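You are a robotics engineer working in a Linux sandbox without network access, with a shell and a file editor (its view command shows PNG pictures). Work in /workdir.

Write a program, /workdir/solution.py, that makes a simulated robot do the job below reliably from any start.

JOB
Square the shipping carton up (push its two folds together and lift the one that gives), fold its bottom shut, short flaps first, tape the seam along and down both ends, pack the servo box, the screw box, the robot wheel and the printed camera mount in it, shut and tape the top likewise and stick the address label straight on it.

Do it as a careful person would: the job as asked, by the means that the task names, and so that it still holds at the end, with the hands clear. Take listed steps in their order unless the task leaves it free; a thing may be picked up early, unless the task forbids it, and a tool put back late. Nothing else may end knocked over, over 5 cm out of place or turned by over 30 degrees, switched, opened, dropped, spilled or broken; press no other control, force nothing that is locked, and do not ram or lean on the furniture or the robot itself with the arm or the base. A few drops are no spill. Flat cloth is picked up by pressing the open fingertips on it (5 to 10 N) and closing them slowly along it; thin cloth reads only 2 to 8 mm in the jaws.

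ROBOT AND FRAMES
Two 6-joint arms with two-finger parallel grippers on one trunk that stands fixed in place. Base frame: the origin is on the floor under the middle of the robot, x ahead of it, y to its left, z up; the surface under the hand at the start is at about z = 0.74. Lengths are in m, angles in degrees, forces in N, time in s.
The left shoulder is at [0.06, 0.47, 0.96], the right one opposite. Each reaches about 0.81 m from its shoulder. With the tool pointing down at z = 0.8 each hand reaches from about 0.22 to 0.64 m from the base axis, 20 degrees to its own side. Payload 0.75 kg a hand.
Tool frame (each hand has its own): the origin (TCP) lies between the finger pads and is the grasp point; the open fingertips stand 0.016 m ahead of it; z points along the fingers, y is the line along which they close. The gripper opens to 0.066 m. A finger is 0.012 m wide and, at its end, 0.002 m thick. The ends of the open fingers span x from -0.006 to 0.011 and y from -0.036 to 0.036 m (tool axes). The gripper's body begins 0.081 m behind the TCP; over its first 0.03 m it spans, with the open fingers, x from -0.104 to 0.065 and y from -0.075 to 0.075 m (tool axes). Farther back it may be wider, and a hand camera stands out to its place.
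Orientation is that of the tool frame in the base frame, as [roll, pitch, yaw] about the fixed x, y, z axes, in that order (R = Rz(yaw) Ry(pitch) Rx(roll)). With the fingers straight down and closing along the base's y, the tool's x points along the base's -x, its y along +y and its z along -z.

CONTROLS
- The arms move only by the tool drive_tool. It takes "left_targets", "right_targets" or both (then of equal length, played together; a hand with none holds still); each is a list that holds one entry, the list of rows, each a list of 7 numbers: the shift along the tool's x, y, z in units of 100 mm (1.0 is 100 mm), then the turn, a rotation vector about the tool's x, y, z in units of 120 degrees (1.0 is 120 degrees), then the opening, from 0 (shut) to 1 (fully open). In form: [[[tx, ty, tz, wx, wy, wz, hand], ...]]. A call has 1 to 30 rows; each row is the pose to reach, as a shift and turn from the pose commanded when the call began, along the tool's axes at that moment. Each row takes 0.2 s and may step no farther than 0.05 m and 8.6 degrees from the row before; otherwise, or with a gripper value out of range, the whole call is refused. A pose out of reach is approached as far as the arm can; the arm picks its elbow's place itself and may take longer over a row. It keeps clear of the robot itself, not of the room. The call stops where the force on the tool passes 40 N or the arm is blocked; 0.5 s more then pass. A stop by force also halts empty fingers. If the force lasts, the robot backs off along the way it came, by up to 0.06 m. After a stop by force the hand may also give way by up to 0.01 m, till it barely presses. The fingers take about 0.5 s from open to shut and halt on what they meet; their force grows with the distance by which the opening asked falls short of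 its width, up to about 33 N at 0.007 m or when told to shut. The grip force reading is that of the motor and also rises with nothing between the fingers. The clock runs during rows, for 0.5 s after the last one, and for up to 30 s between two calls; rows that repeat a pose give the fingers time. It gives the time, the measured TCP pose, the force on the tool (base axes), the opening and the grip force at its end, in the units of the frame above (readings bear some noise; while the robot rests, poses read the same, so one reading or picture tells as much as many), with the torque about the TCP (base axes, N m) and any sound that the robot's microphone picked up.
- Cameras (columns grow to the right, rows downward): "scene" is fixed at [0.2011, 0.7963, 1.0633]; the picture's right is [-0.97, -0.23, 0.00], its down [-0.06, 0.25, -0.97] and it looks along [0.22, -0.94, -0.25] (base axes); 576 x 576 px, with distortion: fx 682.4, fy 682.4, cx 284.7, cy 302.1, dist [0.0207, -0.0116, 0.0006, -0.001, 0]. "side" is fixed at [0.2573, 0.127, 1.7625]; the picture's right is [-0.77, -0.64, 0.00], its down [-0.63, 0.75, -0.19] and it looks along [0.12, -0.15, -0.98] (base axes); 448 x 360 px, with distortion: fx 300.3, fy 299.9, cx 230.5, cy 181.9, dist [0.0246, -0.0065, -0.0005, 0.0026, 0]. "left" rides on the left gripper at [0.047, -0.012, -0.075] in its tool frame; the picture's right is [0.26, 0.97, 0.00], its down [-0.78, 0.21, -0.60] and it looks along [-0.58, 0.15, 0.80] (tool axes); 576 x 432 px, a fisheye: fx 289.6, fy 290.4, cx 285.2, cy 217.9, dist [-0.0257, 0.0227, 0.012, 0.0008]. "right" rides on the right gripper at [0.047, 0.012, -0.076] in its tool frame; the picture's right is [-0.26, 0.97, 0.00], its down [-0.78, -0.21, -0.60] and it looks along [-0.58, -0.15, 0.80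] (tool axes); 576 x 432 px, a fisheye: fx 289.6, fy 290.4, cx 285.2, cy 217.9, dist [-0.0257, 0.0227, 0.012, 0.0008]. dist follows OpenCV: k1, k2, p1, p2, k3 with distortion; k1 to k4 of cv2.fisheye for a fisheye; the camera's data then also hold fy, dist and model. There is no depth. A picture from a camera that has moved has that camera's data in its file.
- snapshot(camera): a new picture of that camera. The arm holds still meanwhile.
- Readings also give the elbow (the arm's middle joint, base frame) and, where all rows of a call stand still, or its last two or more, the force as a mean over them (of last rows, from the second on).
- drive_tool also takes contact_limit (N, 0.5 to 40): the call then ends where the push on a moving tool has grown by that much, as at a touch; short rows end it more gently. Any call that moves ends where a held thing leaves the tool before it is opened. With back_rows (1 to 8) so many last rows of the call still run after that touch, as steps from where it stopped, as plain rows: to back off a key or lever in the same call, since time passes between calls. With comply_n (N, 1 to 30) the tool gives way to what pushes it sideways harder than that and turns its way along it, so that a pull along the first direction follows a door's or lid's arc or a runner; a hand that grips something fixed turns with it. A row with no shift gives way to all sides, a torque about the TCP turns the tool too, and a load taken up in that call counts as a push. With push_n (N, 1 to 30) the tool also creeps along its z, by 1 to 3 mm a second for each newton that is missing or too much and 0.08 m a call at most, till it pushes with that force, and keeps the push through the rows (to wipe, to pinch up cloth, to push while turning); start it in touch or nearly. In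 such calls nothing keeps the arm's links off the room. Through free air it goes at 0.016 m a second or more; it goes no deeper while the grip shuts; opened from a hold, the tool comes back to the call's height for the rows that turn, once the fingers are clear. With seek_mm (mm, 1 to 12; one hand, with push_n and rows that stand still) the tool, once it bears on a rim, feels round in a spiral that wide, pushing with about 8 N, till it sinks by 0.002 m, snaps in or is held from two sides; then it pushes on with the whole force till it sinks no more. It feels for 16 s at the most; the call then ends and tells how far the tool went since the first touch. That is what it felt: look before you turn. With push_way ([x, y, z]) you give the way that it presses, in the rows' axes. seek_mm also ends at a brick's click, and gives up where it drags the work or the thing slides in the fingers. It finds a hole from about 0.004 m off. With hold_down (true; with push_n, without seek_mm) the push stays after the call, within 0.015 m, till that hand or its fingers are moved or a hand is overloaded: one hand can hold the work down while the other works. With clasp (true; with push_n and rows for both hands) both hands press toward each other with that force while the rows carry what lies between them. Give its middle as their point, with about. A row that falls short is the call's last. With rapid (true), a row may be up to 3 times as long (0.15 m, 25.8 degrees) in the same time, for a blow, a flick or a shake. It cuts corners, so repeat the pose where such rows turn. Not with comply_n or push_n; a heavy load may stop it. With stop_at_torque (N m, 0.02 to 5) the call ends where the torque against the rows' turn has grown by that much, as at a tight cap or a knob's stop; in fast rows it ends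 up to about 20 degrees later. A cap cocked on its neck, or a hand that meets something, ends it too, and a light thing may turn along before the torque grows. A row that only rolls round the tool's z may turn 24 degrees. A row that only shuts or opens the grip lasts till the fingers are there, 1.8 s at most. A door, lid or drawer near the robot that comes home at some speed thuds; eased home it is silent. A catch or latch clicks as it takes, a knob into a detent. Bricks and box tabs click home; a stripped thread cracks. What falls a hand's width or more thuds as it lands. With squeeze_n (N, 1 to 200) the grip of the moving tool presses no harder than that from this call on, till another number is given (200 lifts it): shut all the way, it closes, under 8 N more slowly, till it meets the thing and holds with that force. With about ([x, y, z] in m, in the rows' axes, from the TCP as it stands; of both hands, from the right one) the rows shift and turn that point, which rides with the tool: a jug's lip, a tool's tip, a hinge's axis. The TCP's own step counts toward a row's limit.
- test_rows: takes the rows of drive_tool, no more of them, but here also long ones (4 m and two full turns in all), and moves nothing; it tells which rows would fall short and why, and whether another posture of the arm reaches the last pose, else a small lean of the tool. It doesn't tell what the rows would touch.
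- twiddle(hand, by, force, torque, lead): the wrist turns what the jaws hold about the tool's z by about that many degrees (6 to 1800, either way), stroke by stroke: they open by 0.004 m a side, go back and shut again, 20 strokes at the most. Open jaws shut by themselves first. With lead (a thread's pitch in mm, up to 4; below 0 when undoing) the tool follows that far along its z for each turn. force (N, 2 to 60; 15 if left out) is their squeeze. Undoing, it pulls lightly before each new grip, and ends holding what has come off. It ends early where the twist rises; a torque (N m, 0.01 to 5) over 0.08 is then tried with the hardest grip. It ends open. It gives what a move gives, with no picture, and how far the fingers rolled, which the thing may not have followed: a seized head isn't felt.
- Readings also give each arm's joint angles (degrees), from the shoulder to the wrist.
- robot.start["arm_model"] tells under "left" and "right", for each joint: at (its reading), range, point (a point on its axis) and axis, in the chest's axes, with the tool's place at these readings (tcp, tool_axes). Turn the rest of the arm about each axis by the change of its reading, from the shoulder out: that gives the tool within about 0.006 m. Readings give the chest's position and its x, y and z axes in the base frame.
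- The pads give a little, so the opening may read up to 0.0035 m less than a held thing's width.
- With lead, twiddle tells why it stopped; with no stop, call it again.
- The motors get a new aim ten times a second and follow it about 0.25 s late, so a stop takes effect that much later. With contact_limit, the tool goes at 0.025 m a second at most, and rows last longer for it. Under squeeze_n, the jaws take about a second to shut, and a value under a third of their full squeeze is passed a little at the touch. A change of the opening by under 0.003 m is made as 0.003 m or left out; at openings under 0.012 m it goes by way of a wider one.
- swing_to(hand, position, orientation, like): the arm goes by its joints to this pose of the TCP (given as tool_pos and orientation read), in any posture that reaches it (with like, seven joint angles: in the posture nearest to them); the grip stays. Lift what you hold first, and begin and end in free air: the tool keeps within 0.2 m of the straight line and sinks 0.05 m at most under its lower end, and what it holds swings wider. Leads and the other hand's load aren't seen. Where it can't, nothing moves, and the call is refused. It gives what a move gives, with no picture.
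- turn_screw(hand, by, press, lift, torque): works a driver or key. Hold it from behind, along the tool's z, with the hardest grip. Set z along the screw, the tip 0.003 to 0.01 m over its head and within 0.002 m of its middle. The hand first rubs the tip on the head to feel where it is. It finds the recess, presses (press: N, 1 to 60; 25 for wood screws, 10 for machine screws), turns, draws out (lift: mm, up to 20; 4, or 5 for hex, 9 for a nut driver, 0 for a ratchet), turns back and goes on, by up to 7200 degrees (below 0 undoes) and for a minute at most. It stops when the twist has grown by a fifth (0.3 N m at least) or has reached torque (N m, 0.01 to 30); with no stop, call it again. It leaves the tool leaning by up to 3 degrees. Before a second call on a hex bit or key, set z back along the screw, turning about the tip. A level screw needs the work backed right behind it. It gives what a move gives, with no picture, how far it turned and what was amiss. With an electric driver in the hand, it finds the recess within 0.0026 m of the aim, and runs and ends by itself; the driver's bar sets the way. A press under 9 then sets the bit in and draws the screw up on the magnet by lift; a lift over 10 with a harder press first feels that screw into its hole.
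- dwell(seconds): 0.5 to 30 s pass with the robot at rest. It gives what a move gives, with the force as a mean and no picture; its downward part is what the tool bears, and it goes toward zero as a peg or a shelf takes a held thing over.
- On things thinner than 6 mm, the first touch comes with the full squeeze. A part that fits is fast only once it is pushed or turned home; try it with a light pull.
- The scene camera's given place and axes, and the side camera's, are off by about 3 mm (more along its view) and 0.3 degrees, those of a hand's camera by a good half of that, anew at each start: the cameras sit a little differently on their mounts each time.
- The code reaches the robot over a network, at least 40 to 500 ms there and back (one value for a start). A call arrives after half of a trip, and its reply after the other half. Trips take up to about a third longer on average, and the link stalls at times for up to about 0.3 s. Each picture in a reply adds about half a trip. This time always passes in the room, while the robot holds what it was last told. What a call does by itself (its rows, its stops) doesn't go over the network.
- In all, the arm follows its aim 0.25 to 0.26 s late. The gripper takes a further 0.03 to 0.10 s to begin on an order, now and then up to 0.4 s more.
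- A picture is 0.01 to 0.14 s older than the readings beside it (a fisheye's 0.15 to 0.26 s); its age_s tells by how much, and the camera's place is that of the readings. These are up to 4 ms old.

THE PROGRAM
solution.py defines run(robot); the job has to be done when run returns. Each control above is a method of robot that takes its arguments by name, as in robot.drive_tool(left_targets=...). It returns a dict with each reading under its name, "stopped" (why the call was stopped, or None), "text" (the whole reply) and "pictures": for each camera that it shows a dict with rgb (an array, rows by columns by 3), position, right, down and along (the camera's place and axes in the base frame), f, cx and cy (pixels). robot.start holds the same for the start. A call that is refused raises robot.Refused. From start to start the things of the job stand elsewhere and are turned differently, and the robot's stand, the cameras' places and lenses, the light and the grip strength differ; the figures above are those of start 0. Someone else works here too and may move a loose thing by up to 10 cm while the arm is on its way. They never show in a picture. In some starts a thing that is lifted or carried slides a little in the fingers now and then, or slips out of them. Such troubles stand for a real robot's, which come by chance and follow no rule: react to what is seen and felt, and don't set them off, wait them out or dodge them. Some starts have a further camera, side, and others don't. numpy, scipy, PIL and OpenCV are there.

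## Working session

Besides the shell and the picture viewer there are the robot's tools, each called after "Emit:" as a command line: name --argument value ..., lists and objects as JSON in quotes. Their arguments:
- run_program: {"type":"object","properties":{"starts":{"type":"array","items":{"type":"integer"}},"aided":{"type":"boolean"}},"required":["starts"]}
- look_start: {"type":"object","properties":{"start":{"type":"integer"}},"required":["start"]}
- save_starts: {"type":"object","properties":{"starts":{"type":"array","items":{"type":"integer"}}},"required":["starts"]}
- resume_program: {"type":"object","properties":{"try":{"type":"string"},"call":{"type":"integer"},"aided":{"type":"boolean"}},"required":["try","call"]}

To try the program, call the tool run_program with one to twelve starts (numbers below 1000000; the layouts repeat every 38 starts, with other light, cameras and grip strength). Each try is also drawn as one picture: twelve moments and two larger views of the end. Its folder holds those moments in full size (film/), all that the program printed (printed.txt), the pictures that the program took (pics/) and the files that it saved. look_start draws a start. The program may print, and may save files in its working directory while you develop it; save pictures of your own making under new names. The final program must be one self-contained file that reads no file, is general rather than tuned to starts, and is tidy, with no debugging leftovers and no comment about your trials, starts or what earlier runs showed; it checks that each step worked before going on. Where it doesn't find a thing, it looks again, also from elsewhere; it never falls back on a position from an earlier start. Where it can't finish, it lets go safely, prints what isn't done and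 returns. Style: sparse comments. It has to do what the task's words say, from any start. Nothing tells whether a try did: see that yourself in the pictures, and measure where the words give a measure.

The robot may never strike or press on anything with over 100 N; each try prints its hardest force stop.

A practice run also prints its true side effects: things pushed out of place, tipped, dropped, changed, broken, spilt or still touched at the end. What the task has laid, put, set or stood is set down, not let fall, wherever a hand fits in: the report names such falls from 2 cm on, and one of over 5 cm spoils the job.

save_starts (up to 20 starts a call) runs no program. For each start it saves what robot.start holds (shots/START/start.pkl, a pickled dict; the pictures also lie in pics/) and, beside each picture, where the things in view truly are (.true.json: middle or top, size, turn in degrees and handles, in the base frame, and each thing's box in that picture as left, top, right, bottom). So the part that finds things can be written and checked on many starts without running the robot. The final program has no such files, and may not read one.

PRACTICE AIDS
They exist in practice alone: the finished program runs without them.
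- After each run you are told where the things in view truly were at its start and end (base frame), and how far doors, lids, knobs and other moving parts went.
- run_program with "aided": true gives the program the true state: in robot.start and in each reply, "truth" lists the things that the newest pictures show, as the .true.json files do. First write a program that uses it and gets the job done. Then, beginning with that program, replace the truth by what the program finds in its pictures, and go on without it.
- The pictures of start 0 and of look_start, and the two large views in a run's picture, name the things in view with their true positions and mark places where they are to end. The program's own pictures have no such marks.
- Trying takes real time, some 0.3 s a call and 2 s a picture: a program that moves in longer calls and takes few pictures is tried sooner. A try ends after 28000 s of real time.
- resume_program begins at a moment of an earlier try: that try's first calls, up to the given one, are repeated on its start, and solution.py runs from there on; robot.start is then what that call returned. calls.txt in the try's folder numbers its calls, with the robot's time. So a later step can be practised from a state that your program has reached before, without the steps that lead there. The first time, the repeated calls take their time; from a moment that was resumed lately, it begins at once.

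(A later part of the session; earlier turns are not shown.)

```bash
cd /workdir && cat src/job1.py src/job2.py src/job5.py
```

```text
# ------------------------------------------------------------------ the job

SURVEY = (((0.34, 0.10, 1.03, -25, 95), (0.32, -0.47, 1.05, 0, 95)), ((0.33, 0.24, 1.05, -10, 102), (0.36, -0.22, 1.06, 0, 104)),
          ((0.42, 0.14, 1.0, -90, 62), (0.42, -0.33, 1.0, 90, 66)), ((0.30, 0.12, 1.02, -10, 66), (0.30, -0.25, 1.02, 5, 68)))
FARTHER = (((0.33, 0.02, 1.02, -50, 80), (0.33, -0.58, 1.03, -20, 85)), ((0.42, 0.3, 1.03, -20, 85), (0.38, -0.1, 1.02, 40, 80)))
HIGH = 1.05


def posed(x, y, z, azimuth, dip):
    return vec(x, y, z), pointing(azimuth, dip)


class Bench:
    """Knows where the things lie, and moves the items and the flat carton about."""

    def __init__(self, robot):
        self.bot = Robot(robot)
        self.left, self.right = self.arms = self.bot.arms
        self.items, self.gun, self.label = {}, None, None
        self.height, self.body = 0.9, []

    def views(self, stations):
        shots = {arm: [] for arm in self.arms}
        for station in stations:
            self.bot.travel({arm: [posed(*where)] for arm, where in zip(self.arms, station)}, 0, OPEN)
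            for arm in self.arms:
                shots[arm].append(self.bot.look(arm))
        return shots

    def survey(self):
        for arm in self.arms:
            self.bot.swing(arm, arm.q)
        shots = {arm: [] for arm in self.arms}
        for stations in (SURVEY, FARTHER, SURVEY):
            for arm, more in self.views(stations).items():
                shots[arm] += more
                arm.white = np.median([shot.white for shot in shots[arm]], 0)
                dark = np.max([shot.light for shot in shots[arm]], 0) < -0.6
                arm.fingers = cv2.dilate(dark.astype(np.float32), np.ones((5, 5)))
                for shot in shots[arm]:
                    shot.balance(arm.white)
                    shot.fingers = arm.fingers
            faults = calibrate(self.arms, shots)
            if faults is None:
                continue
            for arm, found in zip(self.arms, faults):
                arm.recalibrate(found)
            every = shots[self.left] + shots[self.right]
            self.flat, self.label, self.gun = find_flat(every), find_label(every), find_gun(every)
            self.items = {name: find_item(every, name) for name in ITEMS}
            if not any(place is None for place in (self.flat, self.label, self.gun, *self.items.values())):
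                self.front, self.end = find_rims(every)
                return self.choose_site()
        raise Failed('the carton, the items, the label and the tape gun were not all found')

    def fixtures(self):
        return [solid(0, 0, 0, (0.36, 1.4, 0.1)), solid(*self.label, (0.122, 0.122, 0.078), 0.026), solid(*self.label, (*LABEL, 0.078)),
                solid(*self.gun, (0.13, 0.03, 0.048), -0.09, -0.018), solid(*self.gun, (0.07, 0.104, 0.06), 0.036, 0.01),
                solid(*self.gun, (0.104, 0.07, 0.06), 0.036, 0.01), solid(*self.gun, (0.07, 0.06, 0.06), 0.12, -0.033)]

    def loose(self, but=None):
        return [solid(*place, ITEMS[name][1]) for name, place in self.items.items() if name != but]

    def watch(self, target, arms=None, wide=1.0):
        """Pictures of a spot from both sides."""
        paths = {}
        for arm in arms or self.arms:
            azimuth = bearing(target - shoulder(arm.side))
            options = [(target - wide * far * slant(heading(azimuth + k), dip), pointing(azimuth + k, dip + 10))
                       for dip in (62, 52, 42, 72, 32) for k in (0, -20, 20) for far in (0.24, 0.3)]
            paths[arm] = [next((pose for pose in options if arm.ease([pose]) > 12 and pose[0][2] > target[2] + 0.15),
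                               max(options, key=lambda pose: arm.ease([pose])))]
        self.bot.travel(paths, self.height, OPEN)
        return [self.bot.look(arm) for arm in paths]

    def rest(self, *arms):
        self.bot.travel({arm: [posed(0.3, 0.36 * arm.side, HIGH, -25 * arm.side, 85)] for arm in arms}, HIGH, OPEN)

    def choose_site(self):
        """Where the carton is to stand: in reach of both hands, with room to be turned."""
        def cost(p):
            return abs(p[1] + 0.14) + abs(p[0] - 0.35) + 5 * max(0, 0.15 - clearance(p[None], self.fixtures()))
        spots = grid((self.front + 0.09, 0.45), (-0.25, -0.09), 0.005).reshape(-1, 3)
        self.site = np.r_[min(spots, key=cost)[:2], -82]
        self.dock = vec(self.front + 0.05, self.site[1] + 0.18)

    def opening(self, place, slack=1.0):
        """How the left hand leans if the carton can be opened and stood up from this place, else None."""
        solids = self.fixtures()
        spread = flat_print(place)
        if spread[:, 0].max() > max(0.59, flat_print(self.flat)[:, 0].max()) or place[0] < self.front + 0.075 * slack:
            return None
        fars = [far_fold(place, square) for square in (0, 45, 90)]
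        back = 0.015 * heading(place[2])
        if clearance(spread, solids) < 0.01 * slack - 0.004 or clearance(hand_points(fars + [moved(fars[0], back)], 0), solids) < 0.012 * slack:
            return None
        if self.right.ease(fars) < 16 * slack:
            return None
        if any(clearance(footprint(*(place + (self.site - place) * t), 0.22, 0.252 - 0.07 * t), solids) < 0.012 * slack for t in (0.3, 0.6)):
            return None
        for skew in sorted((0, -12, -24), key=lambda skew: -min(self.left.ease([near_fold(place, skew)]), 19)):
            low = near_fold(place, skew)
            if self.left.ease([low]) > 14 * slack and clearance(hand_points([low, moved(low, -back)], 0), solids) > 0.015 * slack:
                for dip in (55, 45, 35):
                    if self.left.ease([near_fold(place, skew, dip, raised) for raised in (0, 25, 52)]) > 10 * slack:
                        return (skew, dip) if self.left.ease(standing_up(self.left, place, self.site, ON_FLAPS)) > 7 * slack else None
        return None

    def choose_flat(self):
        """The place nearest to where the flat carton lies from which it can be opened."""
        if self.opening(self.flat, 0.8):
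            return self.flat
        places = [vec(x, y, yaw) for x in np.arange(0.3, 0.47, 0.015) for y in np.arange(-0.24, 0.03, 0.015) for yaw in range(-115, -59, 5)]
        places.sort(key=lambda place: norm((place - self.flat) * (1, 1, 0.003)))
        for slack in (1.3, 1.0, 0.6):
            for place in places:
                if self.opening(place, slack):
                    return place
        raise Failed('there is no room to open the carton')

    def obstacles(self, but=None):
        return self.fixtures() + self.loose(but) + self.body

    def grade(self, arm, poses, opening, solids):
        """One where the arm is at ease in these poses and the hand well clear, below zero where they are impossible."""
        ease = arm.ease(poses) / 12
        return min(ease, clearance(hand_points(poses, opening), solids) / 0.012 - 0.2, 1) if ease > 0 else -1

    def plan_shift(self, arm, name, targets, floor=TABLE, solids=None):
        """The grade, grip and target with which an item is moved best."""
        best, around_it = (-1, None, None), self.obstacles(name)
        for grasp in grasps(name):
            pose, lean = holding(self.items[name], grasp), abs(grasp[1] - 90) / 200
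            first = self.grade(arm, [hover(pose), pose], min(grasp[2] + 0.02, OPEN), around_it)
            for k, target in enumerate(targets):
                if first - lean - k / 500 <= max(best[0], 0):
                    break
                pose = holding(target, grasp, floor)
                second = self.grade(arm, [hover(pose), pose], grasp[2] + 0.012, around_it if solids is None else solids)
                best = max(best, (min(first, second) - lean - k / 500, grasp, target), key=lambda plan: plan[0])
        return best

    def search(self, name):
        for wide in (1.0, 1.3):
            place = find_item(self.watch(vec(*self.items[name][:2], TABLE), wide=wide), name, around(self.items[name], 0.2 * wide))
            if place is not None:
                break
        else:
            place = find_item(sum(self.views(SURVEY + FARTHER).values(), []), name, ((0.2, 0.7), (-0.6, 0.45)))
        if place is None:
            raise Failed('the %s is not to be found' % name)
        self.items[name] = place
        self.rest(*self.arms)

    def pick(self, arm, name, grasp):
        """Looks again from close by and lifts the item; False if it is not where it was or does not come along."""
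        opening = min(grasp[2] + 0.02, OPEN)
        pose = holding(self.items[name], grasp)
        self.bot.travel({arm: [hover(pose), pose]}, self.height, OPEN)
        place = find_item([self.bot.look(arm)], name, around(self.items[name]))
        if place is None:
            self.search(name)
            return False
        change = place - self.items[name]
        change[2] = 0 if name == 'robot wheel' else wrap(change[2], 180)
        self.items[name] = self.items[name] + change
        if norm(change * (1, 1, 0.001)) > 0.02:
            return False
        pose = holding(self.items[name], grasp)
        self.bot.move({arm: [(*hover(pose, 0.04), opening)]})
        self.bot.settle(arm)
        self.bot.move({arm: [pose]}, step=0.02)
        self.bot.settle(arm, within=0.003, tries=1)
        self.bot.grip(arm, 0, squeeze_n=10)
        if abs(arm.gap - grasp[2]) < 0.006 and self.bot.move({arm: [moved(pose, 0.04 * Z)]}, step=0.02) and arm.gap > grasp[2] - 0.008:
            return True
        self.release(arm, pose, OPEN)
        return False

    def release(self, arm, pose, opening, rise=0.08):
        self.bot.move({arm: [(*pose, None)]}, step=0.02)
        self.bot.grip(arm, opening, squeeze_n=200)
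        self.bot.move({arm: [moved(pose, 0.03 * Z), moved(pose, rise * Z)]}, step=0.03)

    def shift(self, arm, name, grasp, target):
        """Moves an item to another place on the table; False if it has to be tried again."""
        if not self.pick(arm, name, grasp):
            return False
        pose = holding(target, grasp)
        way = [arm.goal[0] + (pose[0] - arm.goal[0]) * t for t in np.linspace(0, 1, 12)]
        clear = clearance(np.array(way) * (1, 1, 0) + (TABLE + 0.04) * Z, self.fixtures()[1:] + [s for s in self.body if s[2][2] > 0.01]) > 0.1
        if not self.bot.travel({arm: [moved(pose, 0.02 * Z), pose]}, 0.82 if clear else self.height) or arm.gap < grasp[2] - 0.008:
            self.items[name] = np.r_[arm.goal[0][:2], 0]
            self.release(arm, arm.goal, OPEN)
            self.search(name)
            return False
        self.bot.settle(arm)
        self.release(arm, pose, min(grasp[2] + 0.016, OPEN))
        self.items[name] = target
        return True

    def make_room(self, goal):
        """Moves the items that lie where the carton or the hands have to go."""
        lean = self.opening(goal, 0.6)
        low = near_fold(goal, *lean)
        ring = [self.site[:2] + r * heading(k)[:2] for r in (0.08, 0.15) for k in range(0, 360, 12)]
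        busy = np.concatenate(
            [flat_print(self.flat + (goal - self.flat) * t) for t in (np.linspace(0.2, 1, 5) if goal is not self.flat else ())]
            + [footprint(*(goal + (self.site - goal) * t), 0.24, 0.26) for t in (0.3, 0.6)]
            + [hand_points([low, moved(low, -0.03 * heading(goal[2]))], 0) - 0.015 * Z, np.c_[ring, np.full(len(ring), TABLE)]])
        spare = np.concatenate([busy, flat_print(self.flat), footprint(*self.dock, 0, 0.1, 0.1)])
        for _ in range(14):
            names = [name for name in ITEMS if clearance(busy, [solid(*self.items[name], ITEMS[name][1])]) < 0.015]
            if not names:
                return
            plans = [(*self.plan_shift(arm, name, self.parking(arm, name, spare)), arm, name) for arm in self.arms for name in names]
            grade, grasp, target, arm, name = max(plans, key=lambda plan: min(plan[0], 0.3) + plan[0] / 100 + plan[3].side / 20 * (plan[0] > 0))
            if grade <= 0:
                break
            self.shift(arm, name, grasp, target)
            if arm is self.right:
                self.rest(arm)
        raise Failed('the items could not be moved out of the way')

    def parking(self, arm, name, spare):
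        """Free places for an item, the roomiest and nearest first, each with several turns."""
        others, spots = self.fixtures() + self.loose(name), []
        for p in grid((self.front + 0.04, 0.6), (-0.2, self.end - 0.04), 0.02).reshape(-1, 3):
            room = min(clearance(p[None], others) - 0.035, np.linalg.norm(spare - p, axis=1).min() - 0.04)
            far = norm((p - shoulder(arm.side))[:2])
            if room > 0.012 and 0.22 < far < 0.62:
                spots.append((0.2 * norm(p[:2] - self.items[name][:2]) + max(0, far - 0.52) - min(room, 0.04), *p[:2]))
        return [vec(x, y, yaw) for _, x, y in sorted(spots)[:5] for yaw in range(0, 360, 30)]

    def see_flat(self, guess):
        centre = vec(guess[0], guess[1], TABLE) + WIDE / 2 * heading(guess[2])
        for wide in (1.1, 1.3):
            shots = self.watch(centre, wide=wide)
            fit = best_fit(shots, lying, (guess, spot_flat(shots)), PLACE)
            if fit.share > 0.6:
                self.flat = fit.x
                return
        raise Failed('the flat carton is not to be seen')

    def drag(self, goal):
        """Presses on the flat carton and slides it: with both hands, or with the right alone to bring it within reach."""
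        def places(lead):
            return [self.flat + (goal - self.flat) * (t, t, t ** lead) for t in np.linspace(0, 1, 7)]

        def presses(arm, way, spots):
            paths = (pressing(arm.side, way, vec(*spot, 0), dip) for dip in (75, 65, 55, 48) for spot in spots)
            return next((path for path in paths if self.grade(arm, path[::3], 0, self.fixtures() + self.loose()) > 0.8), None)

        way = max(map(places, (1, 2, 0.5)), key=lambda way: min(min(clearance(flat_print(p), self.fixtures()), 0.02) for p in way[2:]))
        left = presses(self.left, way, ((-0.07, 0), (-0.07, -0.04), (-0.08, -0.08), (-0.08, -0.105)))
        if left:
            paths = {self.left: left, self.right: presses(self.right, way, ((0.21, 0), (0.18, 0), (0.16, -0.04), (0.16, 0.04)))}
        else:
            way = [np.r_[self.flat[:2] + (goal - self.flat)[:2] * t - WIDE / 2 * (heading(self.flat[2]) - heading(goal[2]))[:2] * t, self.flat[2]]
                   for t in np.linspace(0, 1, 7)]
            paths = {self.right: presses(self.right, way, ((WIDE / 2, 0), (WIDE / 2 + 0.03, 0)))}
            self.rest(self.left)
        if None in paths.values():
            raise Failed('the flat carton is out of reach')
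        self.bot.travel({arm: [moved(path[0], 0.02 * Z)] + path for arm, path in paths.items()}, self.height, 0)
        self.bot.move({arm: [path[0], (None, None, None, -6 * Z)] + [(*pose, None, 2.5 * unit(pose[0] - before[0]) - 6 * Z)
                                                                    for before, pose in zip(path, path[1:])]
                       for arm, path in paths.items()}, step=0.012, insist=2)
        self.bot.move({arm: [(*arm.pose, None, FREE), moved(arm.pose, 0.05 * Z)] for arm in paths}, step=0.025, insist=1)
        self.see_flat(way[-1])

    def lay_out(self):
        """Makes room and brings the flat carton to where both hands can open it."""
        for _ in range(6):
            self.body = [solid(*self.flat, (0.366, 0.252, 0.01), WIDE / 2)]
            before, goal = self.flat, self.choose_flat()
            self.make_room(goal)
            self.see_flat(before)
            if norm((self.flat - before) * (1, 1, 0.003)) < 0.02:
                if goal is not before:
                    self.drag(goal)
                if norm((self.flat - goal) * (1, 1, 0.003)) < 0.02 and self.opening(self.flat, 0.6):
                    return
        raise Failed('the flat carton could not be brought within reach')

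    def straddle(self, height=0.0, push=FREE):
        """The open left hand with a finger on each long flap."""
        top, u, w = self.rim()
        return (*by_tip(top - 0.062 * u + (height + 0.006) * Z, pointing(self.box[2], 40)), OPEN, push)

    def hold_shut(self):
        arm = self.left
        self.bot.travel({arm: [self.straddle(0.08), self.straddle()]}, self.height, OPEN)
        self.bot.move({arm: [self.straddle(0.055)]})
        self.bot.settle(arm)
        self.bot.move({arm: [self.straddle(0.03, -4 * Z), self.straddle(0.01, -12 * Z), self.straddle(0, -16 * Z)]}, step=0.01, insist=2)

    def gun_arc(self, rises):
        """The right hand on the handle while the gun leans by so many degrees on its nose."""
        a = heading(self.gun[2])
        p = vec(*self.gun[:2], GUN_Z) + turn(Z, self.gun[2]) @ GUN_GRIP
        return [(p + 0.23 * ((1 - cos(rise)) * a / 2 + sin(rise) * Z), pointing(self.gun[2], 75)) for rise in rises]

    def take_gun(self):
        """Lifts the gun by the end of its handle and lets it swing into line with the hand."""
        arm = self.right
        for _ in range(4):
            (pose,) = self.gun_arc([0])
            self.bot.travel({arm: [moved(hover(pose, 0.16), 0.04 * heading(self.gun[2])), pose]}, self.height, OPEN)
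            before, found = self.gun, find_gun([self.bot.look(arm)], around(self.gun, 0.14))
            if found is None:
                found = find_gun(sum(self.views(FARTHER[:1] + SURVEY[:1]).values(), []))
            self.gun = before if found is None else found
            if found is None or norm((found - before) * (1, 1, 0.002)) > 0.04:
                continue
            pose, *arc = self.gun_arc((0, 15, 30, 45, 60, 75))
            self.bot.move({arm: [(*hover(pose, 0.05), 0.05)]})
            self.bot.settle(arm)
            self.bot.move({arm: [pose]}, step=0.02)
            self.bot.settle(arm, tries=1)
            self.bot.grip(arm, 0, squeeze_n=200)
            if 0.012 < arm.gap < 0.028:
                hanging = arc[-1][0] + 0.04 * Z, pointing(self.gun[2], 90)
                self.bot.move({arm: [(*point, None, 2 * Z) for point in arc] + [moved(arc[-1], 0.04 * Z), hanging]}, step=0.025, insist=1)
                for squeeze in (20, 12, 8):
                    self.bot.grip(arm, 0, squeeze_n=squeeze)
                self.bot.grip(arm, 0, squeeze_n=200)
                if arm.gap > 0.012:
                    arm.nose, arm.weight = ROLLER_IN_HAND, 3.0
                    return self.bot.move({arm: [(None, None, None, FREE)]})
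            self.release(arm, arm.goal, OPEN)
        raise Failed('the tape gun could not be taken')

    def lay_gun(self):
        arm = self.right
        arc = self.gun_arc((80, 68, 56, 44, 32, 20, 10, 4, 0))
        self.bot.travel({arm: [moved(arc[0], 0.03 * Z)] + arc}, 1.06)
        arm.nose, arm.weight = FREE, 0
        self.bot.move({arm: arc}, step=0.02, insist=1)
        self.release(arm, arc[-1], 0.05)

    def rolling(self, along, height, lean, play, push=FREE):
        """The right hand with the gun's roller at a place by the seam and its handle leaning over the way ahead."""
        top, u, w = self.rim()
        origin, axes = in_hand(*self.held[:3], self.held[3] + play)
        R = frame(slant(-u, lean), x=-w) @ HANGING @ axes.T
        return top + along * u + (height + 0.003) * Z - R @ (origin + axes @ ROLLER), R, 0, push

    def tape(self):
        """Tapes from the middle of the seam to its right end and down the wall, and cuts."""
        def roll(*where, step=0.012):
            self.bot.move({self.left: [self.straddle(0, hold)], arm: [self.rolling(*where)]}, step=step, insist=1)
            return self.bot.heard

        arm, (top, u, w), hold = self.right, self.rim(), -16 * Z
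        self.held = vec(0, 0, 0, 4)
        self.bot.travel({arm: [self.rolling(0.03, 0.08, 55, 0), self.rolling(0, 0, 45, -13), self.rolling(0.122, -0.06, 4, 0)]}, 1.15)
        self.see_gun()
        roll(-0.012, 0.035, 55, 0, step=0.03)
        self.bot.settle(arm)
        self.see_gun()
        roll(-0.012, 0.025, 55, 0)
        self.bot.settle(arm)
        roll(-0.012, 0.012, 55, 0)
        roll(-0.012, 0.012, 45, -13, -4 * Z)
        for along, lean in ((0.01, 45), (0.03, 45), (0.05, 42), (0.07, 34), (0.088, 22), (0.1, 10)):
            roll(along, 0.012, lean, -13, -4 * Z)
        hold = hold + 4 * u
        roll(0.106, 0.012, 5, 0)
        roll(0.117, 0.008, 4, 0, -2 * u)
        for height in (-0.004, -0.02, -0.04, -0.06):
            roll(0.122, height, 3, 0, -5 * u)
        roll(0.135, -0.055, 4, 0)
        roll(0.14, -0.042, 52, 0, step=0.03)
        self.bot.settle(arm)
        for along, force in ((0.13, 0), (0.126, 2), (0.124, 4), (0.122, 5), (0.12, 6), (0.118, 7)):
            if 'snap' in roll(along, -0.04, 53, 0, -force * u):
                break
        roll(0.17, -0.03, 54, 0, step=0.02)
        self.bot.move({self.left: [self.straddle(), self.straddle(0.08)]}, step=0.02, insist=1)
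```

```bash
cd /workdir && cat src/dbg.py src/main_dev.py exp/r1.py tools.py t3.py t5.py
```

```text
import json as _json, pickle as _pickle, os as _os, time as _time
np.set_printoptions(precision=4, suppress=True, linewidth=200)
_init, _take = Robot.__init__, Robot.take


class _Api:
    def __init__(self, robot, bot):
        self._r, self._bot = robot, bot

    def __getattr__(self, name):
        return getattr(self._r, name)

    def snapshot(self, camera):
        reply = self._r.snapshot(camera=camera)
        _note(self._bot, reply)
        return reply


def _note(self, reply):
    self.last.update({k: v for k, v in reply.items() if k != 'pictures'})
    self.calls += 1
    with open('log.jsonl', 'a') as f:
        f.write(_json.dumps({'n': self.calls, 't': self.last['time_s'], 'heard': self.heard.strip(), 'stopped': reply.get('stopped'), 'truth': reply.get('truth'), 'pic': list(reply.get('pictures') or ()),
                             'white': {a.name: list(map(float, a.white)) for a in self.arms if a.white is not None}, 'tag': getattr(self, 'tag', ''),
                             **{a.name: {'angles': a.angles.tolist(), 'faults': a.faults.tolist(), 'aim': a.aim.tolist(), 'short': a.short.tolist(), 'gap': a.gap, 'force': a.force.tolist(), 'grip': self.last[a.name + '_gripper_force']} for a in self.arms}}) + '\n')


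def _start(self, robot):
    self.last, self.calls = {k: v for k, v in robot.start.items() if k != 'pictures'}, 0
    _init(self, robot)
    self.api = _Api(robot, self)
    global BOT
    BOT = self


def _keep(self, reply):
    r = _take(self, reply)
    _note(self, reply)
    if reply.get('stopped'): say('STOP', str(reply['stopped'])[:90])
    return r


Robot.__init__, Robot.take = _start, _keep


def truth(cams=()):
    for c in cams:
        BOT.api.snapshot(camera=c)
    return {t['name'].replace('shipping carton ', ''): t for t in BOT.last.get('truth') or []}


def say(*a):
    with open('say.txt', 'a') as f:
        print('%.0f #%d' % (BOT.last['time_s'], BOT.calls), *a, file=f)


def mm(v):
    return (np.asarray(v) * 1000).round().astype(int)


def mark(job, name):
    arms = {a.name: dict(vars(a)) for a in job.arms}
    own = {k: v for k, v in vars(job).items() if k not in ('bot', 'left', 'right', 'arms')}
    _pickle.dump((arms, own, BOT.calls, BOT.last), open('ck_%s.pkl' % name, 'wb'))
    say('MARK', name)


def restore(job, path):
    arms, own, BOT.calls, BOT.last = _pickle.load(open(path, 'rb'))
    for a in job.arms:
        vars(a).update(arms[a.name])
    vars(job).update(own)


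def state():
    T = truth()
    c = T.get('shipping carton')
    return (c and '%s %s' % (c['centre'], c['yaw']), ' '.join('%s=%.0f' % (''.join(w[0] for w in k.split()), t['now']) for k, t in sorted(T.items()) if 'now' in t and abs(t['now']) > 1.5 and k not in ('back wall', 'right wall')))


def hands(tag=''):
    say(tag, *('%s short %s F %s gap %.4f' % (a.name[0], mm(a.short), a.force.round(0), a.gap) for a in BOT.arms), *state(), BOT.heard.strip())


def _wrap(cls, name, after=None):
    old = getattr(cls, name)
    def new(self, *a, **k):
        r = old(self, *a, **k)
        say(name, *(after(self, r, *a) if after else ()))
        return r
    setattr(cls, name, new)


_best_fit = best_fit
def best_fit(*a, **k):
    f = _best_fit(*a, **k)
    say('fit', f.x.round(3), 'share %.2f' % f.share, *state())
    return f


_move = Robot.move
def _moved(self, ways, *a, **k):
    r = _move(self, ways, *a, **k)
    if getattr(self, 'loud', False) and not k.get('spin') == 8: hands('  mv')
    return r
Robot.move = _moved


def stages(job, todo, ck=None):
    import traceback
    if ck: restore(job, '/workdir/runs/%s/ck_%s.pkl' % ck)
    try:
        for name, step in todo:
            step()
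            mark(job, name)
    except Exception as e:
        say('FAILED', repr(e), *traceback.format_exc().split('\n')[-8:] * (not isinstance(e, Failed)))
        print('FAILED', repr(e))


def gun_true(job):
    from scipy.optimize import least_squares
    g = truth().get('red tape gun')
    if not g: return None
    p, R = job.right.pose
    c, h = np.array(g['centre']), np.array(g['handles'][0])
    def res(x):
        o, G = in_hand(*x[:4]); G = R @ G; o = p + R @ o + R[:, 1] * x[4]
        return np.r_[(o - c) / 0.001, (o + G @ vec(-0.094, -0.018, 0) - h) / 0.001, x / vec(0.02, 0.02, 20, 20, 0.003)]
    x = least_squares(res, np.zeros(5), x_scale=[0.01, 0.01, 5, 5, 0.01]).x
    o, G = in_hand(*x[:4]); G = R @ G
    return x, c + G @ ROLLER, G


def gun_state(job):
    t = gun_true(job) if job.right.weight else None
    if t is None: return ''
    x, ro, G = t; top, u, w = job.rim(); B = np.column_stack([u, w, Z]); g = B.T @ G
    return 'held %s %s roller %s phi %.0f lean %.0f' % (mm(x[[0, 1, 4]]), x[2:4].round(0), mm((ro - top - 0.003 * Z) @ B), math.degrees(math.atan2(-g[2, 0], -g[0, 0])), math.degrees(math.asin(g[2, 2])))


_hands = hands
def hands(tag=''):
    _hands(tag + ' ' + (gun_state(JOB) if 'JOB' in globals() else ''))
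_jinit = Job.__init__
def _jstart(self, robot):
    _jinit(self, robot)
    global JOB
    JOB = self
Job.__init__ = _jstart
for _n in ('fold_short', 'crease', 'fold_long', 'hold_shut', 'take_gun', 'lay_gun', 'tape', 'stand'):
    _wrap(Job, _n, lambda s, r, *a: state())


def see_gun(self):
    for arm in self.arms: self.bot.look(arm)
    truth(['scene'])
    self.held = gun_true(self)[0][:4]
    hands('see_gun')
Job.see_gun = see_gun


def run(robot):
    job = Job(robot)
    def loud(on):
        job.bot.loud = on
    def taped():
        job.tape(); truth(['scene']); job.lay_gun(); loud(False); job.see_box(np.r_[job.box[:4], 90, 90, 90, 90])
    stages(job, [('survey', job.survey), ('square', job.square_up), ('stood', lambda: (loud(True), job.stand(ON_FLAPS))), ('folded', job.fold),
                 ('gun', lambda: (job.hold_shut(), job.take_gun())), ('taped', taped)])
import cv2, numpy as np, json, pickle, glob, os, sys
open('/tmp/all.py','w').write(''.join(open(_f).read() for _f in ['/workdir/src/%s.py'%n for n in 'kin cam bot see shapes scene room plan'.split()]+sorted(glob.glob('/workdir/src/job*.py'))))
exec(compile(open('/tmp/all.py').read(),'/tmp/all.py','exec'))
np.set_printoptions(precision=4, suppress=True, linewidth=200)
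def mm(v): return (np.asarray(v)*1000).round().astype(int)
def mont(files, out='v/a.png', cols=3, scale=1.0, labels=None):
    ims=[cv2.imread(f) if isinstance(f,str) else f for f in files]
    ims=[cv2.resize(i,None,fx=scale,fy=scale,interpolation=cv2.INTER_CUBIC if scale>1 else cv2.INTER_AREA) if scale!=1 else i.copy() for i in ims]
    h=max(i.shape[0] for i in ims); w=max(i.shape[1] for i in ims)
    rows=(len(ims)+cols-1)//cols
    M=np.zeros((rows*h,cols*w,3),np.uint8)
    for k,i in enumerate(ims):
        if labels: cv2.putText(i,str(labels[k]),(4,16),cv2.FONT_HERSHEY_SIMPLEX,0.5,(0,255,255),1)
        M[(k//cols)*h:(k//cols)*h+i.shape[0],(k%cols)*w:(k%cols)*w+i.shape[1]]=i
    cv2.imwrite(out,M)
def loadpic(f):
    j=json.load(open(f[:-4]+'.json')); j['rgb']=cv2.imread(f)[...,::-1].copy(); return j
def runs(n):
    return sorted(glob.glob('/workdir/runs/%03d_*'%n),key=lambda d:int(''.join(c for c in d.split('start')[-1] if c.isdigit())))
def last(): return max(int(os.path.basename(d).split('_')[0]) for d in glob.glob('/workdir/runs/*'))
def log(d): return [json.loads(l) for l in open(d+'/log.jsonl')]
def fakearm(side,angles=None,faults=None):
    a=Arm.__new__(Arm); a.side=side; a.name='left' if side==LEFT else 'right'; a.faults=np.zeros(15) if faults is None else np.r_[faults,np.zeros(3)][:15]; a.angles=None if angles is None else np.array(angles); return a
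def picfiles(d): return [f for f in sorted(glob.glob(d+'/pics/*.png'),key=lambda f:int(os.path.basename(f).split('_')[0])) if not os.path.basename(f).startswith('000')]
def shots(d,arms=None,sel=None):
    """(shot, log entry) of each picture of a run"""
    L=[j for j in log(d) if j['pic']]; F=picfiles(d); F=F[len(F)-len(L):]; out=[]; white={}
    for k,(f,j) in enumerate(zip(F,L)):
        if sel is not None and k not in sel and k-len(L) not in sel: continue
        n=j['pic'][0]; a=None
        if n in ('left','right'):
            a=arms[n] if arms else fakearm(LEFT if n=='left' else RIGHT,faults=j[n]['faults']); a.angles=np.array(j[n]['angles'])
        s=Shot(loadpic(f),j.get('white',{}).get(n) and np.array(j['white'][n]),a); s.file=f; out.append((s,j))
    return out
def things(js):
    T={}
    for j in js:
        for t in j['truth'] or []: T[t['name'].replace('shipping carton ','')]=t
    return T
def pics(d,cams=('',),out='v/a.png',cols=4,scale=0.7,sel=None,crop=None):
    f=[x for x in picfiles(d) if any(c in os.path.basename(x) for c in cams)]
    if sel is not None: f=f[sel] if isinstance(sel,slice) else [f[i] for i in sel]
    ims=[cv2.imread(x) for x in f]
    if crop: ims=[i[crop[1]:crop[3],crop[0]:crop[2]] for i in ims]
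    mont(ims,out,cols,scale,[os.path.basename(x)[:-4] for x in f]); print(d,len(f))
def ik(side,p,R): return [(q.round(0),round(margin(q))) for q in inverse(side,p,R)]
import os; os.environ['PARTS']='ALL'
from tools import *
import time
LAY=pickle.load(open('layouts.pkl','rb'))
def bench(i,cls=None):
    r=LAY[i]; b=(cls or Bench).__new__(cls or Bench); b.left,b.right=b.arms=fakearm(LEFT),fakearm(RIGHT)
    b.flat=r['flat']; b.label=r['address label']; b.items={n:r[n] for n in ITEMS}
    C=b.flat[:2]+0.255*heading(b.flat[2])[:2]
    b.gun=r.get('red tape gun',vec(0.46,flat_print(b.flat)[:,1].min()-0.09,5)); b.front,b.end=r.get('rims',(0.225 if min(p[0] for p in b.items.values())<0.315 else 0.275,max(0.24,max(p[1] for p in b.items.values())+0.06)))
    return b
if __name__=='__main__':
  for i in range(38):
    b=bench(i); t=time.time(); b.choose_site()
    try: p=b.choose_flat()
    except Failed: print(i,'none',b.site); continue
    print(i,b.site[:2].round(3),b.flat.round(2),'->',p.round(2) if p is not b.flat else 'ok',b.opening(p,0.6),'%.1f'%(time.time()-t))
from lay2 import *
ims=[]
for i in range(38):
    b=bench(i,Job); b.choose_site(); b.body=[solid(*b.flat,(0.366,0.252,0.01),WIDE/2)]; t=time.time(); moves=[]
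    def shift(arm,name,grasp,target): b.items[name]=target; moves.append('%s:%s/%d'%(arm.name[0],name[:3],grasp[1]))
    b.shift=shift; b.rest=lambda *a:None
    try:
        g=b.choose_flat(); b.make_room(g); res=''
    except Failed as e: res=str(e)
    print(i,*moves,res,'%.0fs'%(time.time()-t),end=' | ')
    ims.append(draw(b,[(solid(*g,(0.36,0.25,0.01),0.075),(200,0,0)),(solid(*b.site,(0.21,0.15,0.01)),(200,0,200))]))
mont(ims,'v/a.png',6,0.7,list(range(38)))
```

```bash
cd /workdir && cat src/cam.py src/see.py src/scene.py
```

```text
# ----------------------------------------------------------------- cameras

def ramp(x, low, high):
    return np.clip((x - low) / (high - low), 0, 1)


COLOURS = {
    'card': lambda a, b, v: (ramp(0.58 * a - 0.81 * b, 0.12, 0.24) * ramp(0.81 * a + 0.7 * b, 0.12, 0.06)
                             * ramp(a + 0.25 * b, -0.02, 0.04) * ramp(v, -2.3, -1.9)),
    'blue': lambda a, b, v: ramp(b - a, 0.25, 0.55) * ramp(b, 0.1, 0.25) * ramp(v, -1.6, -1.2),
    'green': lambda a, b, v: ramp(np.minimum(-a, -b), 0.12, 0.3) * ramp(v, -2.2, -1.8),
    'yellow': lambda a, b, v: ramp(-b, 0.5, 0.8) * ramp(a + 0.03 * b, 0.24, 0.17) * ramp(a, -0.1, 0.0) * ramp(v, -1.6, -1.2),
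    'orange': lambda a, b, v: ramp(-b, 0.4, 0.6) * ramp(a, 0.26, 0.36) * ramp(v, -1.8, -1.3),
    'red': lambda a, b, v: ramp(a, 0.5, 0.7) * ramp(b + 0.2 * a, -0.14, -0.04) * ramp(v, -2.0, -1.5),
    'dark': lambda a, b, v: ramp(v, -0.55, -0.85) * ramp(np.hypot(a, b) + 0.08 * v, 0.16, 0.08),
    'slate': lambda a, b, v: ramp(v, -0.5, -0.8) * ramp(a, 0.1, 0.02) * ramp(b, -0.1, -0.02) * ramp(b - a, 0.75, 0.55),
    'pale': lambda a, b, v: ramp(v, -0.55, -0.3) * ramp(np.hypot(a, b), 0.22, 0.12),
}


class Shot:
    """A picture with its camera, its colours measured against the pale table top."""

    def __init__(self, pic, white=None, arm=None):
        self.rgb, self.arm, self.fingers = np.asarray(pic['rgb']), arm, None
        self.eye = vec(*pic['position'])
        self.axes = Rot.from_matrix(np.column_stack([pic['right'], pic['down'], pic['along']])).as_matrix()
        self.f, self.c = vec(pic['f'], pic.get('fy', pic['f'])), vec(pic['cx'], pic['cy'])
        self.fisheye = pic.get('model') == 'fisheye'
        self.k = np.r_[np.ravel(pic.get('dist', ())), np.zeros(5)][:5]
        if arm:
            self.angles = arm.angles
            p, R = forward(arm.side, arm.angles)
            self.mount = R.T @ (self.eye - p), R.T @ self.axes
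            self.place(arm.faults)
        self.log = np.log(cv2.GaussianBlur(self.rgb.astype(np.float32), (0, 0), 0.7) + 4)
        self.balance(white)
        self.maps = {}

    def place(self, faults):
        p, R = forward(self.arm.side, self.angles + faults[:6])
        self.eye, self.axes = p + R @ (self.mount[0] + faults[6:9]) + faults[12:], R @ spun(faults[9:12]) @ self.mount[1]
        return self

    def balance(self, white):
        px = self.project(grid((0.28, 0.66), (-0.7, 0.35), 0.008))
        log = self.at(self.log, px)[self.inside(px)]
        if len(log) < 500:
            log = self.log[::4, ::4].reshape(-1, 3)
        tint = log[:, [0, 2]] - log[:, [1]]
        pale = (log[:, 2] >= np.percentile(log[:, 2], 75)) & (log.max(1) < 5.53)
        if white is not None:
            pale &= np.linalg.norm(tint - white, axis=1) < 0.1
        self.white = np.median(tint[pale], 0) if pale.sum() > 30 else vec(0.03, -0.07) if white is None else white
        self.a, self.b = (self.log[..., i] - self.log[..., 1] - w for i, w in zip((0, 2), self.white))
        level = np.median(log[pale, 1]) if pale.sum() > 30 else np.percentile(self.log[..., 1], 85)
        self.light = self.log[..., 1] + np.maximum(np.maximum(self.a, self.b), 0) - level

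    def colour(self, name):
        if name not in self.maps:
            self.maps[name] = COLOURS[name](self.a, self.b, self.light).astype(np.float32)
        return self.maps[name]

    def project(self, points):
        q, k = (points - self.eye) @ self.axes, self.k
        if self.fisheye:
            r = np.hypot(q[..., 0], q[..., 1]) + 1e-12
            t = np.minimum(np.arctan2(r, q[..., 2]), 1.45)
            return q[..., :2] * (t * np.polyval([*k[3::-1], 1], t * t) / r)[..., None] * self.f + self.c
        x, y = (np.clip(q[..., i] / np.maximum(q[..., 2], 1e-3), -1.5, 1.5) for i in (0, 1))
        r2 = x * x + y * y
        g = 1 + r2 * (k[0] + r2 * (k[1] + r2 * k[4]))
        return np.stack([x * g + 2 * k[2] * x * y + k[3] * (r2 + 2 * x * x),
                         y * g + k[2] * (r2 + 2 * y * y) + 2 * k[3] * x * y], -1) * self.f + self.c

    def rays(self, px):
        d = (px - self.c) / self.f
        if self.fisheye:
            r = t = np.minimum(np.linalg.norm(d, axis=-1), 1.3) + 1e-12
            for _ in range(6):
                t = r / np.polyval([*self.k[3::-1], 1], t * t)
            q = np.concatenate([d * (np.sin(t) / r)[..., None], np.cos(t)[..., None]], -1)
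        else:
            d = cv2.undistortPoints(d.reshape(-1, 1, 2), np.eye(3), self.k).reshape(d.shape)
            q = np.concatenate([d, np.ones(d.shape[:-1] + (1,))], -1)
        return q / np.linalg.norm(q, axis=-1, keepdims=True) @ self.axes.T

    def at(self, image, px):
        maps = px.astype(np.float32).reshape(len(px), -1, 2)
        out = cv2.remap(image, maps[..., 0], maps[..., 1], cv2.INTER_LINEAR, borderMode=cv2.BORDER_REPLICATE)
        return out.reshape(px.shape[:-1] + image.shape[2:])

    def inside(self, px):
        h, w = self.rgb.shape[:2]
        ok = (px[..., 0] > 4) & (px[..., 0] < w - 5) & (px[..., 1] > 4) & (px[..., 1] < h - 5)
        if self.fingers is not None:
            ok &= self.at(self.fingers, px) < 0.5
        return ok & (np.linalg.norm(px - self.c, axis=-1) < 310) if self.fisheye else ok


def grid(xs, ys, pitch, z=TABLE):
    x, y = np.meshgrid(np.arange(*xs, pitch), np.arange(*ys, pitch), indexing='ij')
    return np.stack([x, y, np.full_like(x, z)], -1)


# ----------------------------------------------------------- model fitting

def block(centre, axes, size):
    """The six faces of a cuboid, each as a corner and two sides."""
    e = (axes * np.asarray(size)).T
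    low = centre - e.sum(0) / 2
    return np.array([[low + k * e[i], e[i - 1], e[i - 2]] for i in range(3) for k in (0, 1)])


def hits(eye, rays, faces):
    """Distance along each ray to each face, infinite where it misses."""
    n = np.cross(faces[:, 1], faces[:, 2])
    nn = (n * n).sum(1)[:, None]
    first, second = np.cross(faces[:, 2], n) / nn, np.cross(n, faces[:, 1]) / nn
    rel = eye - faces[:, 0]
    t = -(rel * n).sum(1) / (rays @ n.T + 1e-15)
    s, r = (rel * first).sum(1) + t * (rays @ first.T), (rel * second).sum(1) + t * (rays @ second.T)
    return np.where((t > 0) & (s >= 0) & (s <= 1) & (r >= 0) & (r <= 1), t, np.inf)


class Edges:
    """Points on the visible edges of some faces, each matched to an edge in the picture."""

    def __init__(self, shot, colour, faces, reach):
        self.shot = shot
        spacing = 0.01 if colour == 'card' else 0.005
        index, place, way = [], [], []
        for i in range(len(faces)):
            for k in (0, 1):
                n = max(1, round(norm(faces[i, 1 + k]) / spacing))
                for side in (0, 1):
                    for t in (np.arange(n) + 0.5) / n:
                        index.append(i)
                        place.append((1, t, side) if k == 0 else (1, side, t))
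                        way.append(1 + k)
        self.index, self.place = np.array(index), np.array(place)
        points = self.points(faces)
        px = shot.project(points)
        along = shot.project(points + faces[self.index, way] * 1e-3) - px
        normal = np.column_stack([along[:, 1], -along[:, 0]]) / (np.linalg.norm(along, axis=1)[:, None] + 1e-12)
        depth = np.linalg.norm(points - shot.eye, axis=1)
        seen = hits(shot.eye, (points - shot.eye) / depth[:, None], faces).min(1) > depth - 0.004
        seen &= shot.inside(px) & ((points - shot.eye) @ shot.axes[:, 2] > 0.2 * depth)
        fore, aft, *close = (hits(shot.eye, shot.rays(px + k * normal), faces) for k in (3.5, -3.5, 0.7, -0.7))
        free = [np.isinf(t.min(1)) for t in (fore, aft, *close)]
        outline = (free[0] != free[1]) & np.where(free[0], free[2], free[3])
        n = np.cross(faces[:, 1], faces[:, 2])
        n /= np.linalg.norm(n, axis=1)[:, None]
        crease = ~free[0] & ~free[1] & (np.abs((n[fore.argmin(1)] * n[aft.argmin(1)]).sum(1)) < 0.85)
        keep = seen & (outline | crease)
        normal[free[1]] *= -1
        self.index, self.place, self.found, self.normal, self.outline = (
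            v[keep] for v in (self.index, self.place, px, normal, outline))
        self.sure = self.shown = np.zeros(0)
        if keep.any():
            self.search(colour, reach)

    def points(self, faces):
        return np.einsum('ij,ijk->ik', self.place, faces[self.index])

    def search(self, colour, reach):
        shot, k = self.shot, np.arange(-reach - 4, reach + 4.1)
        line = self.found[:, None] + k[None, :, None] * self.normal[:, None]
        log, own = shot.at(shot.log, line), shot.at(shot.colour(colour), line)
        blind = 1 - shot.inside(line) * (1 if colour in ('slate', 'pale') else 1 - shot.at(shot.colour('dark'), line))
        step = np.linalg.norm(log[:, 2:] - log[:, :-2], axis=2)
        before, step, after = step[:, 2:-4], step[:, 3:-3], step[:, 4:-2]
        inner, outer = np.maximum(own[:, :-8], own[:, 1:-7]), np.minimum(own[:, 8:], own[:, 7:-1])
        hidden = np.maximum(blind[:, 8:], blind[:, :-8])
        fits = np.where(self.outline[:, None], inner * (1 - 0.8 * outer), 0.5 * inner * outer) * (1 - hidden)
        score = fits * np.tanh(step / 0.25) * (step >= before) * (step > after)
        best = (score * np.exp(-0.7 * (k[4:-4] / reach) ** 2)).argmax(1)
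        pick = (np.arange(len(best)), best)
        shift = k[4:-4][best] + 0.5 * (before[pick] - after[pick]) / np.minimum(before[pick] - 2 * step[pick] + after[pick], -1e-6)
        self.found = self.found + shift[:, None] * self.normal
        self.sure, self.shown = score[pick], self.outline & (hidden[:, reach] < 0.5)

    def misses(self, faces):
        return ((self.shot.project(self.points(faces)) - self.found) * self.normal).sum(1)


class Fit:
    """Moves the numbers x of a model, which gives (colour, faces) pairs, till its edges meet those in the pictures."""

    def __init__(self, shots, model, x, sigma, reaches=(14, 9, 6, 4, 3), prior=None):
        x, sigma = np.array(x, float), np.array(sigma, float)
        prior = x if prior is None else prior
        for reach in reaches:
            edges = [(i, Edges(shot, *part, reach)) for i, part in enumerate(model(x)) for shot in shots]
            sure = np.concatenate([e.sure for _, e in edges])

            def misses(x):
                parts = model(x)
                return np.concatenate([e.misses(parts[i][1]) for i, e in edges])
            r = misses(x)
            J = np.column_stack([misses(x + d) - r for d in np.diag(sigma) * 1e-3]) * 1e3
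            step = np.zeros(len(x))
            for scale in (1, 0.6, 0.4, 0.3):
                weight = sure / (1 + ((r + J @ step) / (scale * reach)) ** 2) ** 2 / (0.5 * reach) ** 2
                H = J.T @ (J * weight[:, None]) + np.eye(len(x))
                step = -np.linalg.solve(H, J.T @ (weight * r) + (x - prior) / sigma)
            x = x + sigma * step
        met = (np.abs(misses(x)) < 2) & (sure > 0.15)
        shown = np.concatenate([e.shown for _, e in edges]) > 0
        self.x, self.spread = x, sigma * np.sqrt(np.diag(np.linalg.inv(H)))
        self.count, self.share = int(met.sum()), (met & shown).sum() / (shown.sum() + 5)


def overlay(shots, model, x, steps):
    """Moves the first numbers of a model, in ever smaller steps, to where it covers most of its colour and least else."""
    def cover(x):
        corners = np.einsum('kj,ijl->ikl', rim, model(x)[1])
        total = 0
        for shot, worth in zip(shots, worths):
            mask = np.zeros(worth.shape, np.uint8)
            for face in (4 * shot.project(corners)).astype(np.int32):
                cv2.fillPoly(mask, [face], 1, shift=4)
            total += worth[mask > 0].sum()
        return total

    rim = np.array([(1, *k) for k in ((0, 0), (0.5, 0), (1, 0), (1, 0.5), (1, 1), (0.5, 1), (0, 1), (0, 0.5))])
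    worths = [((2 * shot.colour(model(x)[0]) - 1) * (1 - (0 if shot.fingers is None else shot.fingers)))[::4, ::4] for shot in shots]
    best, moves = (cover(x), np.array(x, float)), np.eye(len(x))[:len(steps)] * np.array(steps)[:, None]
    for scale in (1, 1, 1, 1, 0.5, 0.5, 0.5, 0.25, 0.25):
        for move in moves * scale:
            best = max([best] + [(cover(best[1] + k * move), best[1] + k * move) for k in (-1, 1)], key=lambda b: b[0])
    return best[1]


def spot(shots, colour, z, patches, area, yaws, pitch=0.003):
    """The best match, seen from above, of rectangles (weight, x, y, length, width): x, y, yaw and its score."""
    n = math.ceil(max(math.hypot(abs(x) + a / 2, abs(y) + b / 2) for _, x, y, a, b in patches) / pitch)
    points = grid(*((low - n * pitch, high + n * pitch) for low, high in area), pitch, z)
    votes = count = 0
    for shot in shots:
        px = shot.project(points)
        seen = shot.inside(px) * ramp(np.linalg.norm(points - shot.eye, axis=-1), 0.8, 0.35)
        votes, count = votes + seen * (2 * shot.at(shot.colour(colour), px) - 1), count + seen
    plan = (votes / (count + 0.3)).astype(np.float32)
    cells, best = (np.indices((2 * n + 1,) * 2) - n) * pitch, (0, 0, 0, -1)
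    for yaw in yaws:
        u, w = cells[0] * cos(yaw) + cells[1] * sin(yaw), cells[1] * cos(yaw) - cells[0] * sin(yaw)
        mask = np.zeros(u.shape, np.float32)
        for weight, x, y, a, b in patches:
            mask[(np.abs(u - x) < a / 2) & (np.abs(w - y) < b / 2)] = weight
        mask = np.where(mask > 0, mask / mask[mask > 0].sum(), -mask / mask[mask < 0].sum()) / 2
        _, score, _, (j, i) = cv2.minMaxLoc(cv2.matchTemplate(plan, mask, cv2.TM_CCORR))
        best = max(best, (*points[i + n, j + n, :2], yaw, score), key=lambda b: b[3])
    return vec(*best[:3]), best[3]


def ringed(length, width, ring):
    return (-1, 0, 0, length + 2 * ring, width + 2 * ring), (1, 0, 0, length, width)


# ------------------------------------------------------------------ finding

PLACE = vec(0.02, 0.02, 15)
BENCH = (0.2, 0.7), (-0.35, 0.42)


def around(place, reach=0.13):
    return tuple((v - reach, v + reach) for v in place[:2])


def spot_flat(shots):
    (x, y, yaw), score = spot(shots, 'card', TABLE, ringed(0.36, 0.25, 0.04), ((0.25, 0.65), (-0.55, 0.2)), range(-175, 5, 5), 0.006)
    return np.r_[(x, y) - WIDE / 2 * heading(yaw)[:2], yaw]


def spot_item(shots, name, area=BENCH):
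    colour, size = ITEMS[name]
    if colour == 'orange':
        return spot(shots, colour, TABLE + size[2], ringed(0.034, 0.034, 0.014), area, (0, 45), 0.002)
    return spot(shots, colour, TABLE + 0.6 * size[2], ringed(*size[:2], 0.018), area, range(0, 180, 15))


def calibrate(arms, shots):
    """Finds each arm's joint and camera offsets as those with which all its pictures agree about the flat carton and two boxes."""
    def things(x, which, count):
        for arm, faults in zip(which, x[3 * count:].reshape(len(which), -1)):
            for shot in shots[arm]:
                shot.place(faults)
        return [lying(*x[:3])] + [item(name, *x[3 + 3 * i:6 + 3 * i]) for i, name in enumerate(boxes[:count - 1])]

    left, right = arms
    boxes, rough = list(ITEMS)[:2], (36, 28, 22, 16, 12, 8, 5)
    first = Fit(shots[right], lambda x: things(x, [right], 1), np.r_[spot_flat(shots[right]), 0 * FAULTS], np.r_[PLACE * 2, FAULTS], rough)
    places = np.concatenate([first.x[:3]] + [spot_item(shots[left], name)[0] for name in boxes])
    second = Fit(shots[left], lambda x: things(x, [left], 3), np.r_[places, 0 * FAULTS], np.r_[PLACE / 2, PLACE * 2, PLACE * 2, FAULTS], rough)
    both = Fit(shots[left] + shots[right], lambda x: things(x, arms, 3), np.r_[second.x, first.x[3:]],
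               np.r_[np.tile(PLACE * 2, 3), FAULTS, FAULTS], (16, 10, 6, 4, 3), np.r_[second.x[:9], 0 * FAULTS, 0 * FAULTS])
    things(both.x, arms, 3)
    return both.x[9:].reshape(2, -1) if both.share > 0.65 else None


def find_flat(shots):
    fit = Fit(shots, lambda x: [lying(*x)], spot_flat(shots), PLACE)
    return fit.x if fit.share > 0.6 else None


def best_fit(shots, model, guesses, sigma, good=0.8):
    """The best of the fits from some first guesses, then from where these lead by colour; ends early at a good one."""
    best = None
    for k, guess in enumerate(list(guesses) * 2):
        if k >= len(guesses):
            guess = overlay(shots, lambda x: model(*x), guess, 1.5 * sigma[:4])
        fit = Fit(shots, lambda x: [model(*x)], guess, sigma, (30, 20, 14, 9, 6, 4, 3)[2 * (k >= len(guesses)):])
        best = fit if best is None or fit.share > best.share else best
        if best.share > good:
            break
    return best


def find_item(shots, name, area=BENCH):
    place, score = spot_item(shots, name, area)
    if name == 'robot wheel' or score < 0.25:
        return place if score >= 0.25 else None
    fits = [Fit(shots, lambda x: [item(name, *x)], place + (0, 0, k), PLACE, (10, 6, 4, 3)) for k in (0, 45, 90, 135)]
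    best = max(fits, key=lambda fit: fit.share)
    return best.x if best.share > 0.3 else None


def find_label(shots, area=((0.35, 0.75), (-0.3, 0.4))):
    """The label's middle and the way from its loose end to the feeder."""
    patches = (-1, 0, 0, 0.17, 0.17), (1, 0, 0, 0.115, 0.115), (-1, -0.026, 0, *LABEL), (0, -0.08, 0, 0.04, 0.2)
    (x, y, yaw), score = spot(shots, 'slate', LABEL_Z, patches, area, range(-70, 71, 7), 0.004)
    fit = Fit(shots, lambda x: [label(*x)], (x - 0.026 * cos(yaw), y - 0.026 * sin(yaw), yaw), PLACE, (10, 6, 4, 3))
    return fit.x if score > 0.25 and fit.share > 0.25 else None


def find_gun(shots, area=((0.3, 0.68), (-0.78, -0.2))):
    patches = (-1, -0.035, 0, 0.28, 0.11), (1, -0.09, -0.018, 0.12, 0.022), (1, 0.036, 0.01, 0.05, 0.05)
    place, score = spot(shots, 'red', GUN_Z + 0.02, patches, area, range(-60, 61, 5), 0.004)
    fit = Fit(shots, lambda x: [handle(*x)], place, PLACE, (10, 6, 4, 3))
    return fit.x if score > 0.35 and fit.share > 0.3 else None


def find_rims(shots):
    """Where the table ends towards the robot and on the left."""
    def rim(points, axis):
        top = np.mean([np.where(s.inside(px := s.project(points)), 2 * s.at(s.colour('pale'), px) - 1, 0) for s in shots], 0)
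        run = np.cumsum(np.percentile(top, 70, axis=1 - axis))
        return run.argmin() if axis == 0 else run.argmax()
    front = 0.15 + 0.005 * rim(grid((0.15, 0.4), (-0.55, 0.2), 0.005), 0)
    return front, 0.1 + 0.005 * rim(grid((front + 0.02, 0.55), (0.1, 0.6), 0.005), 1)
```

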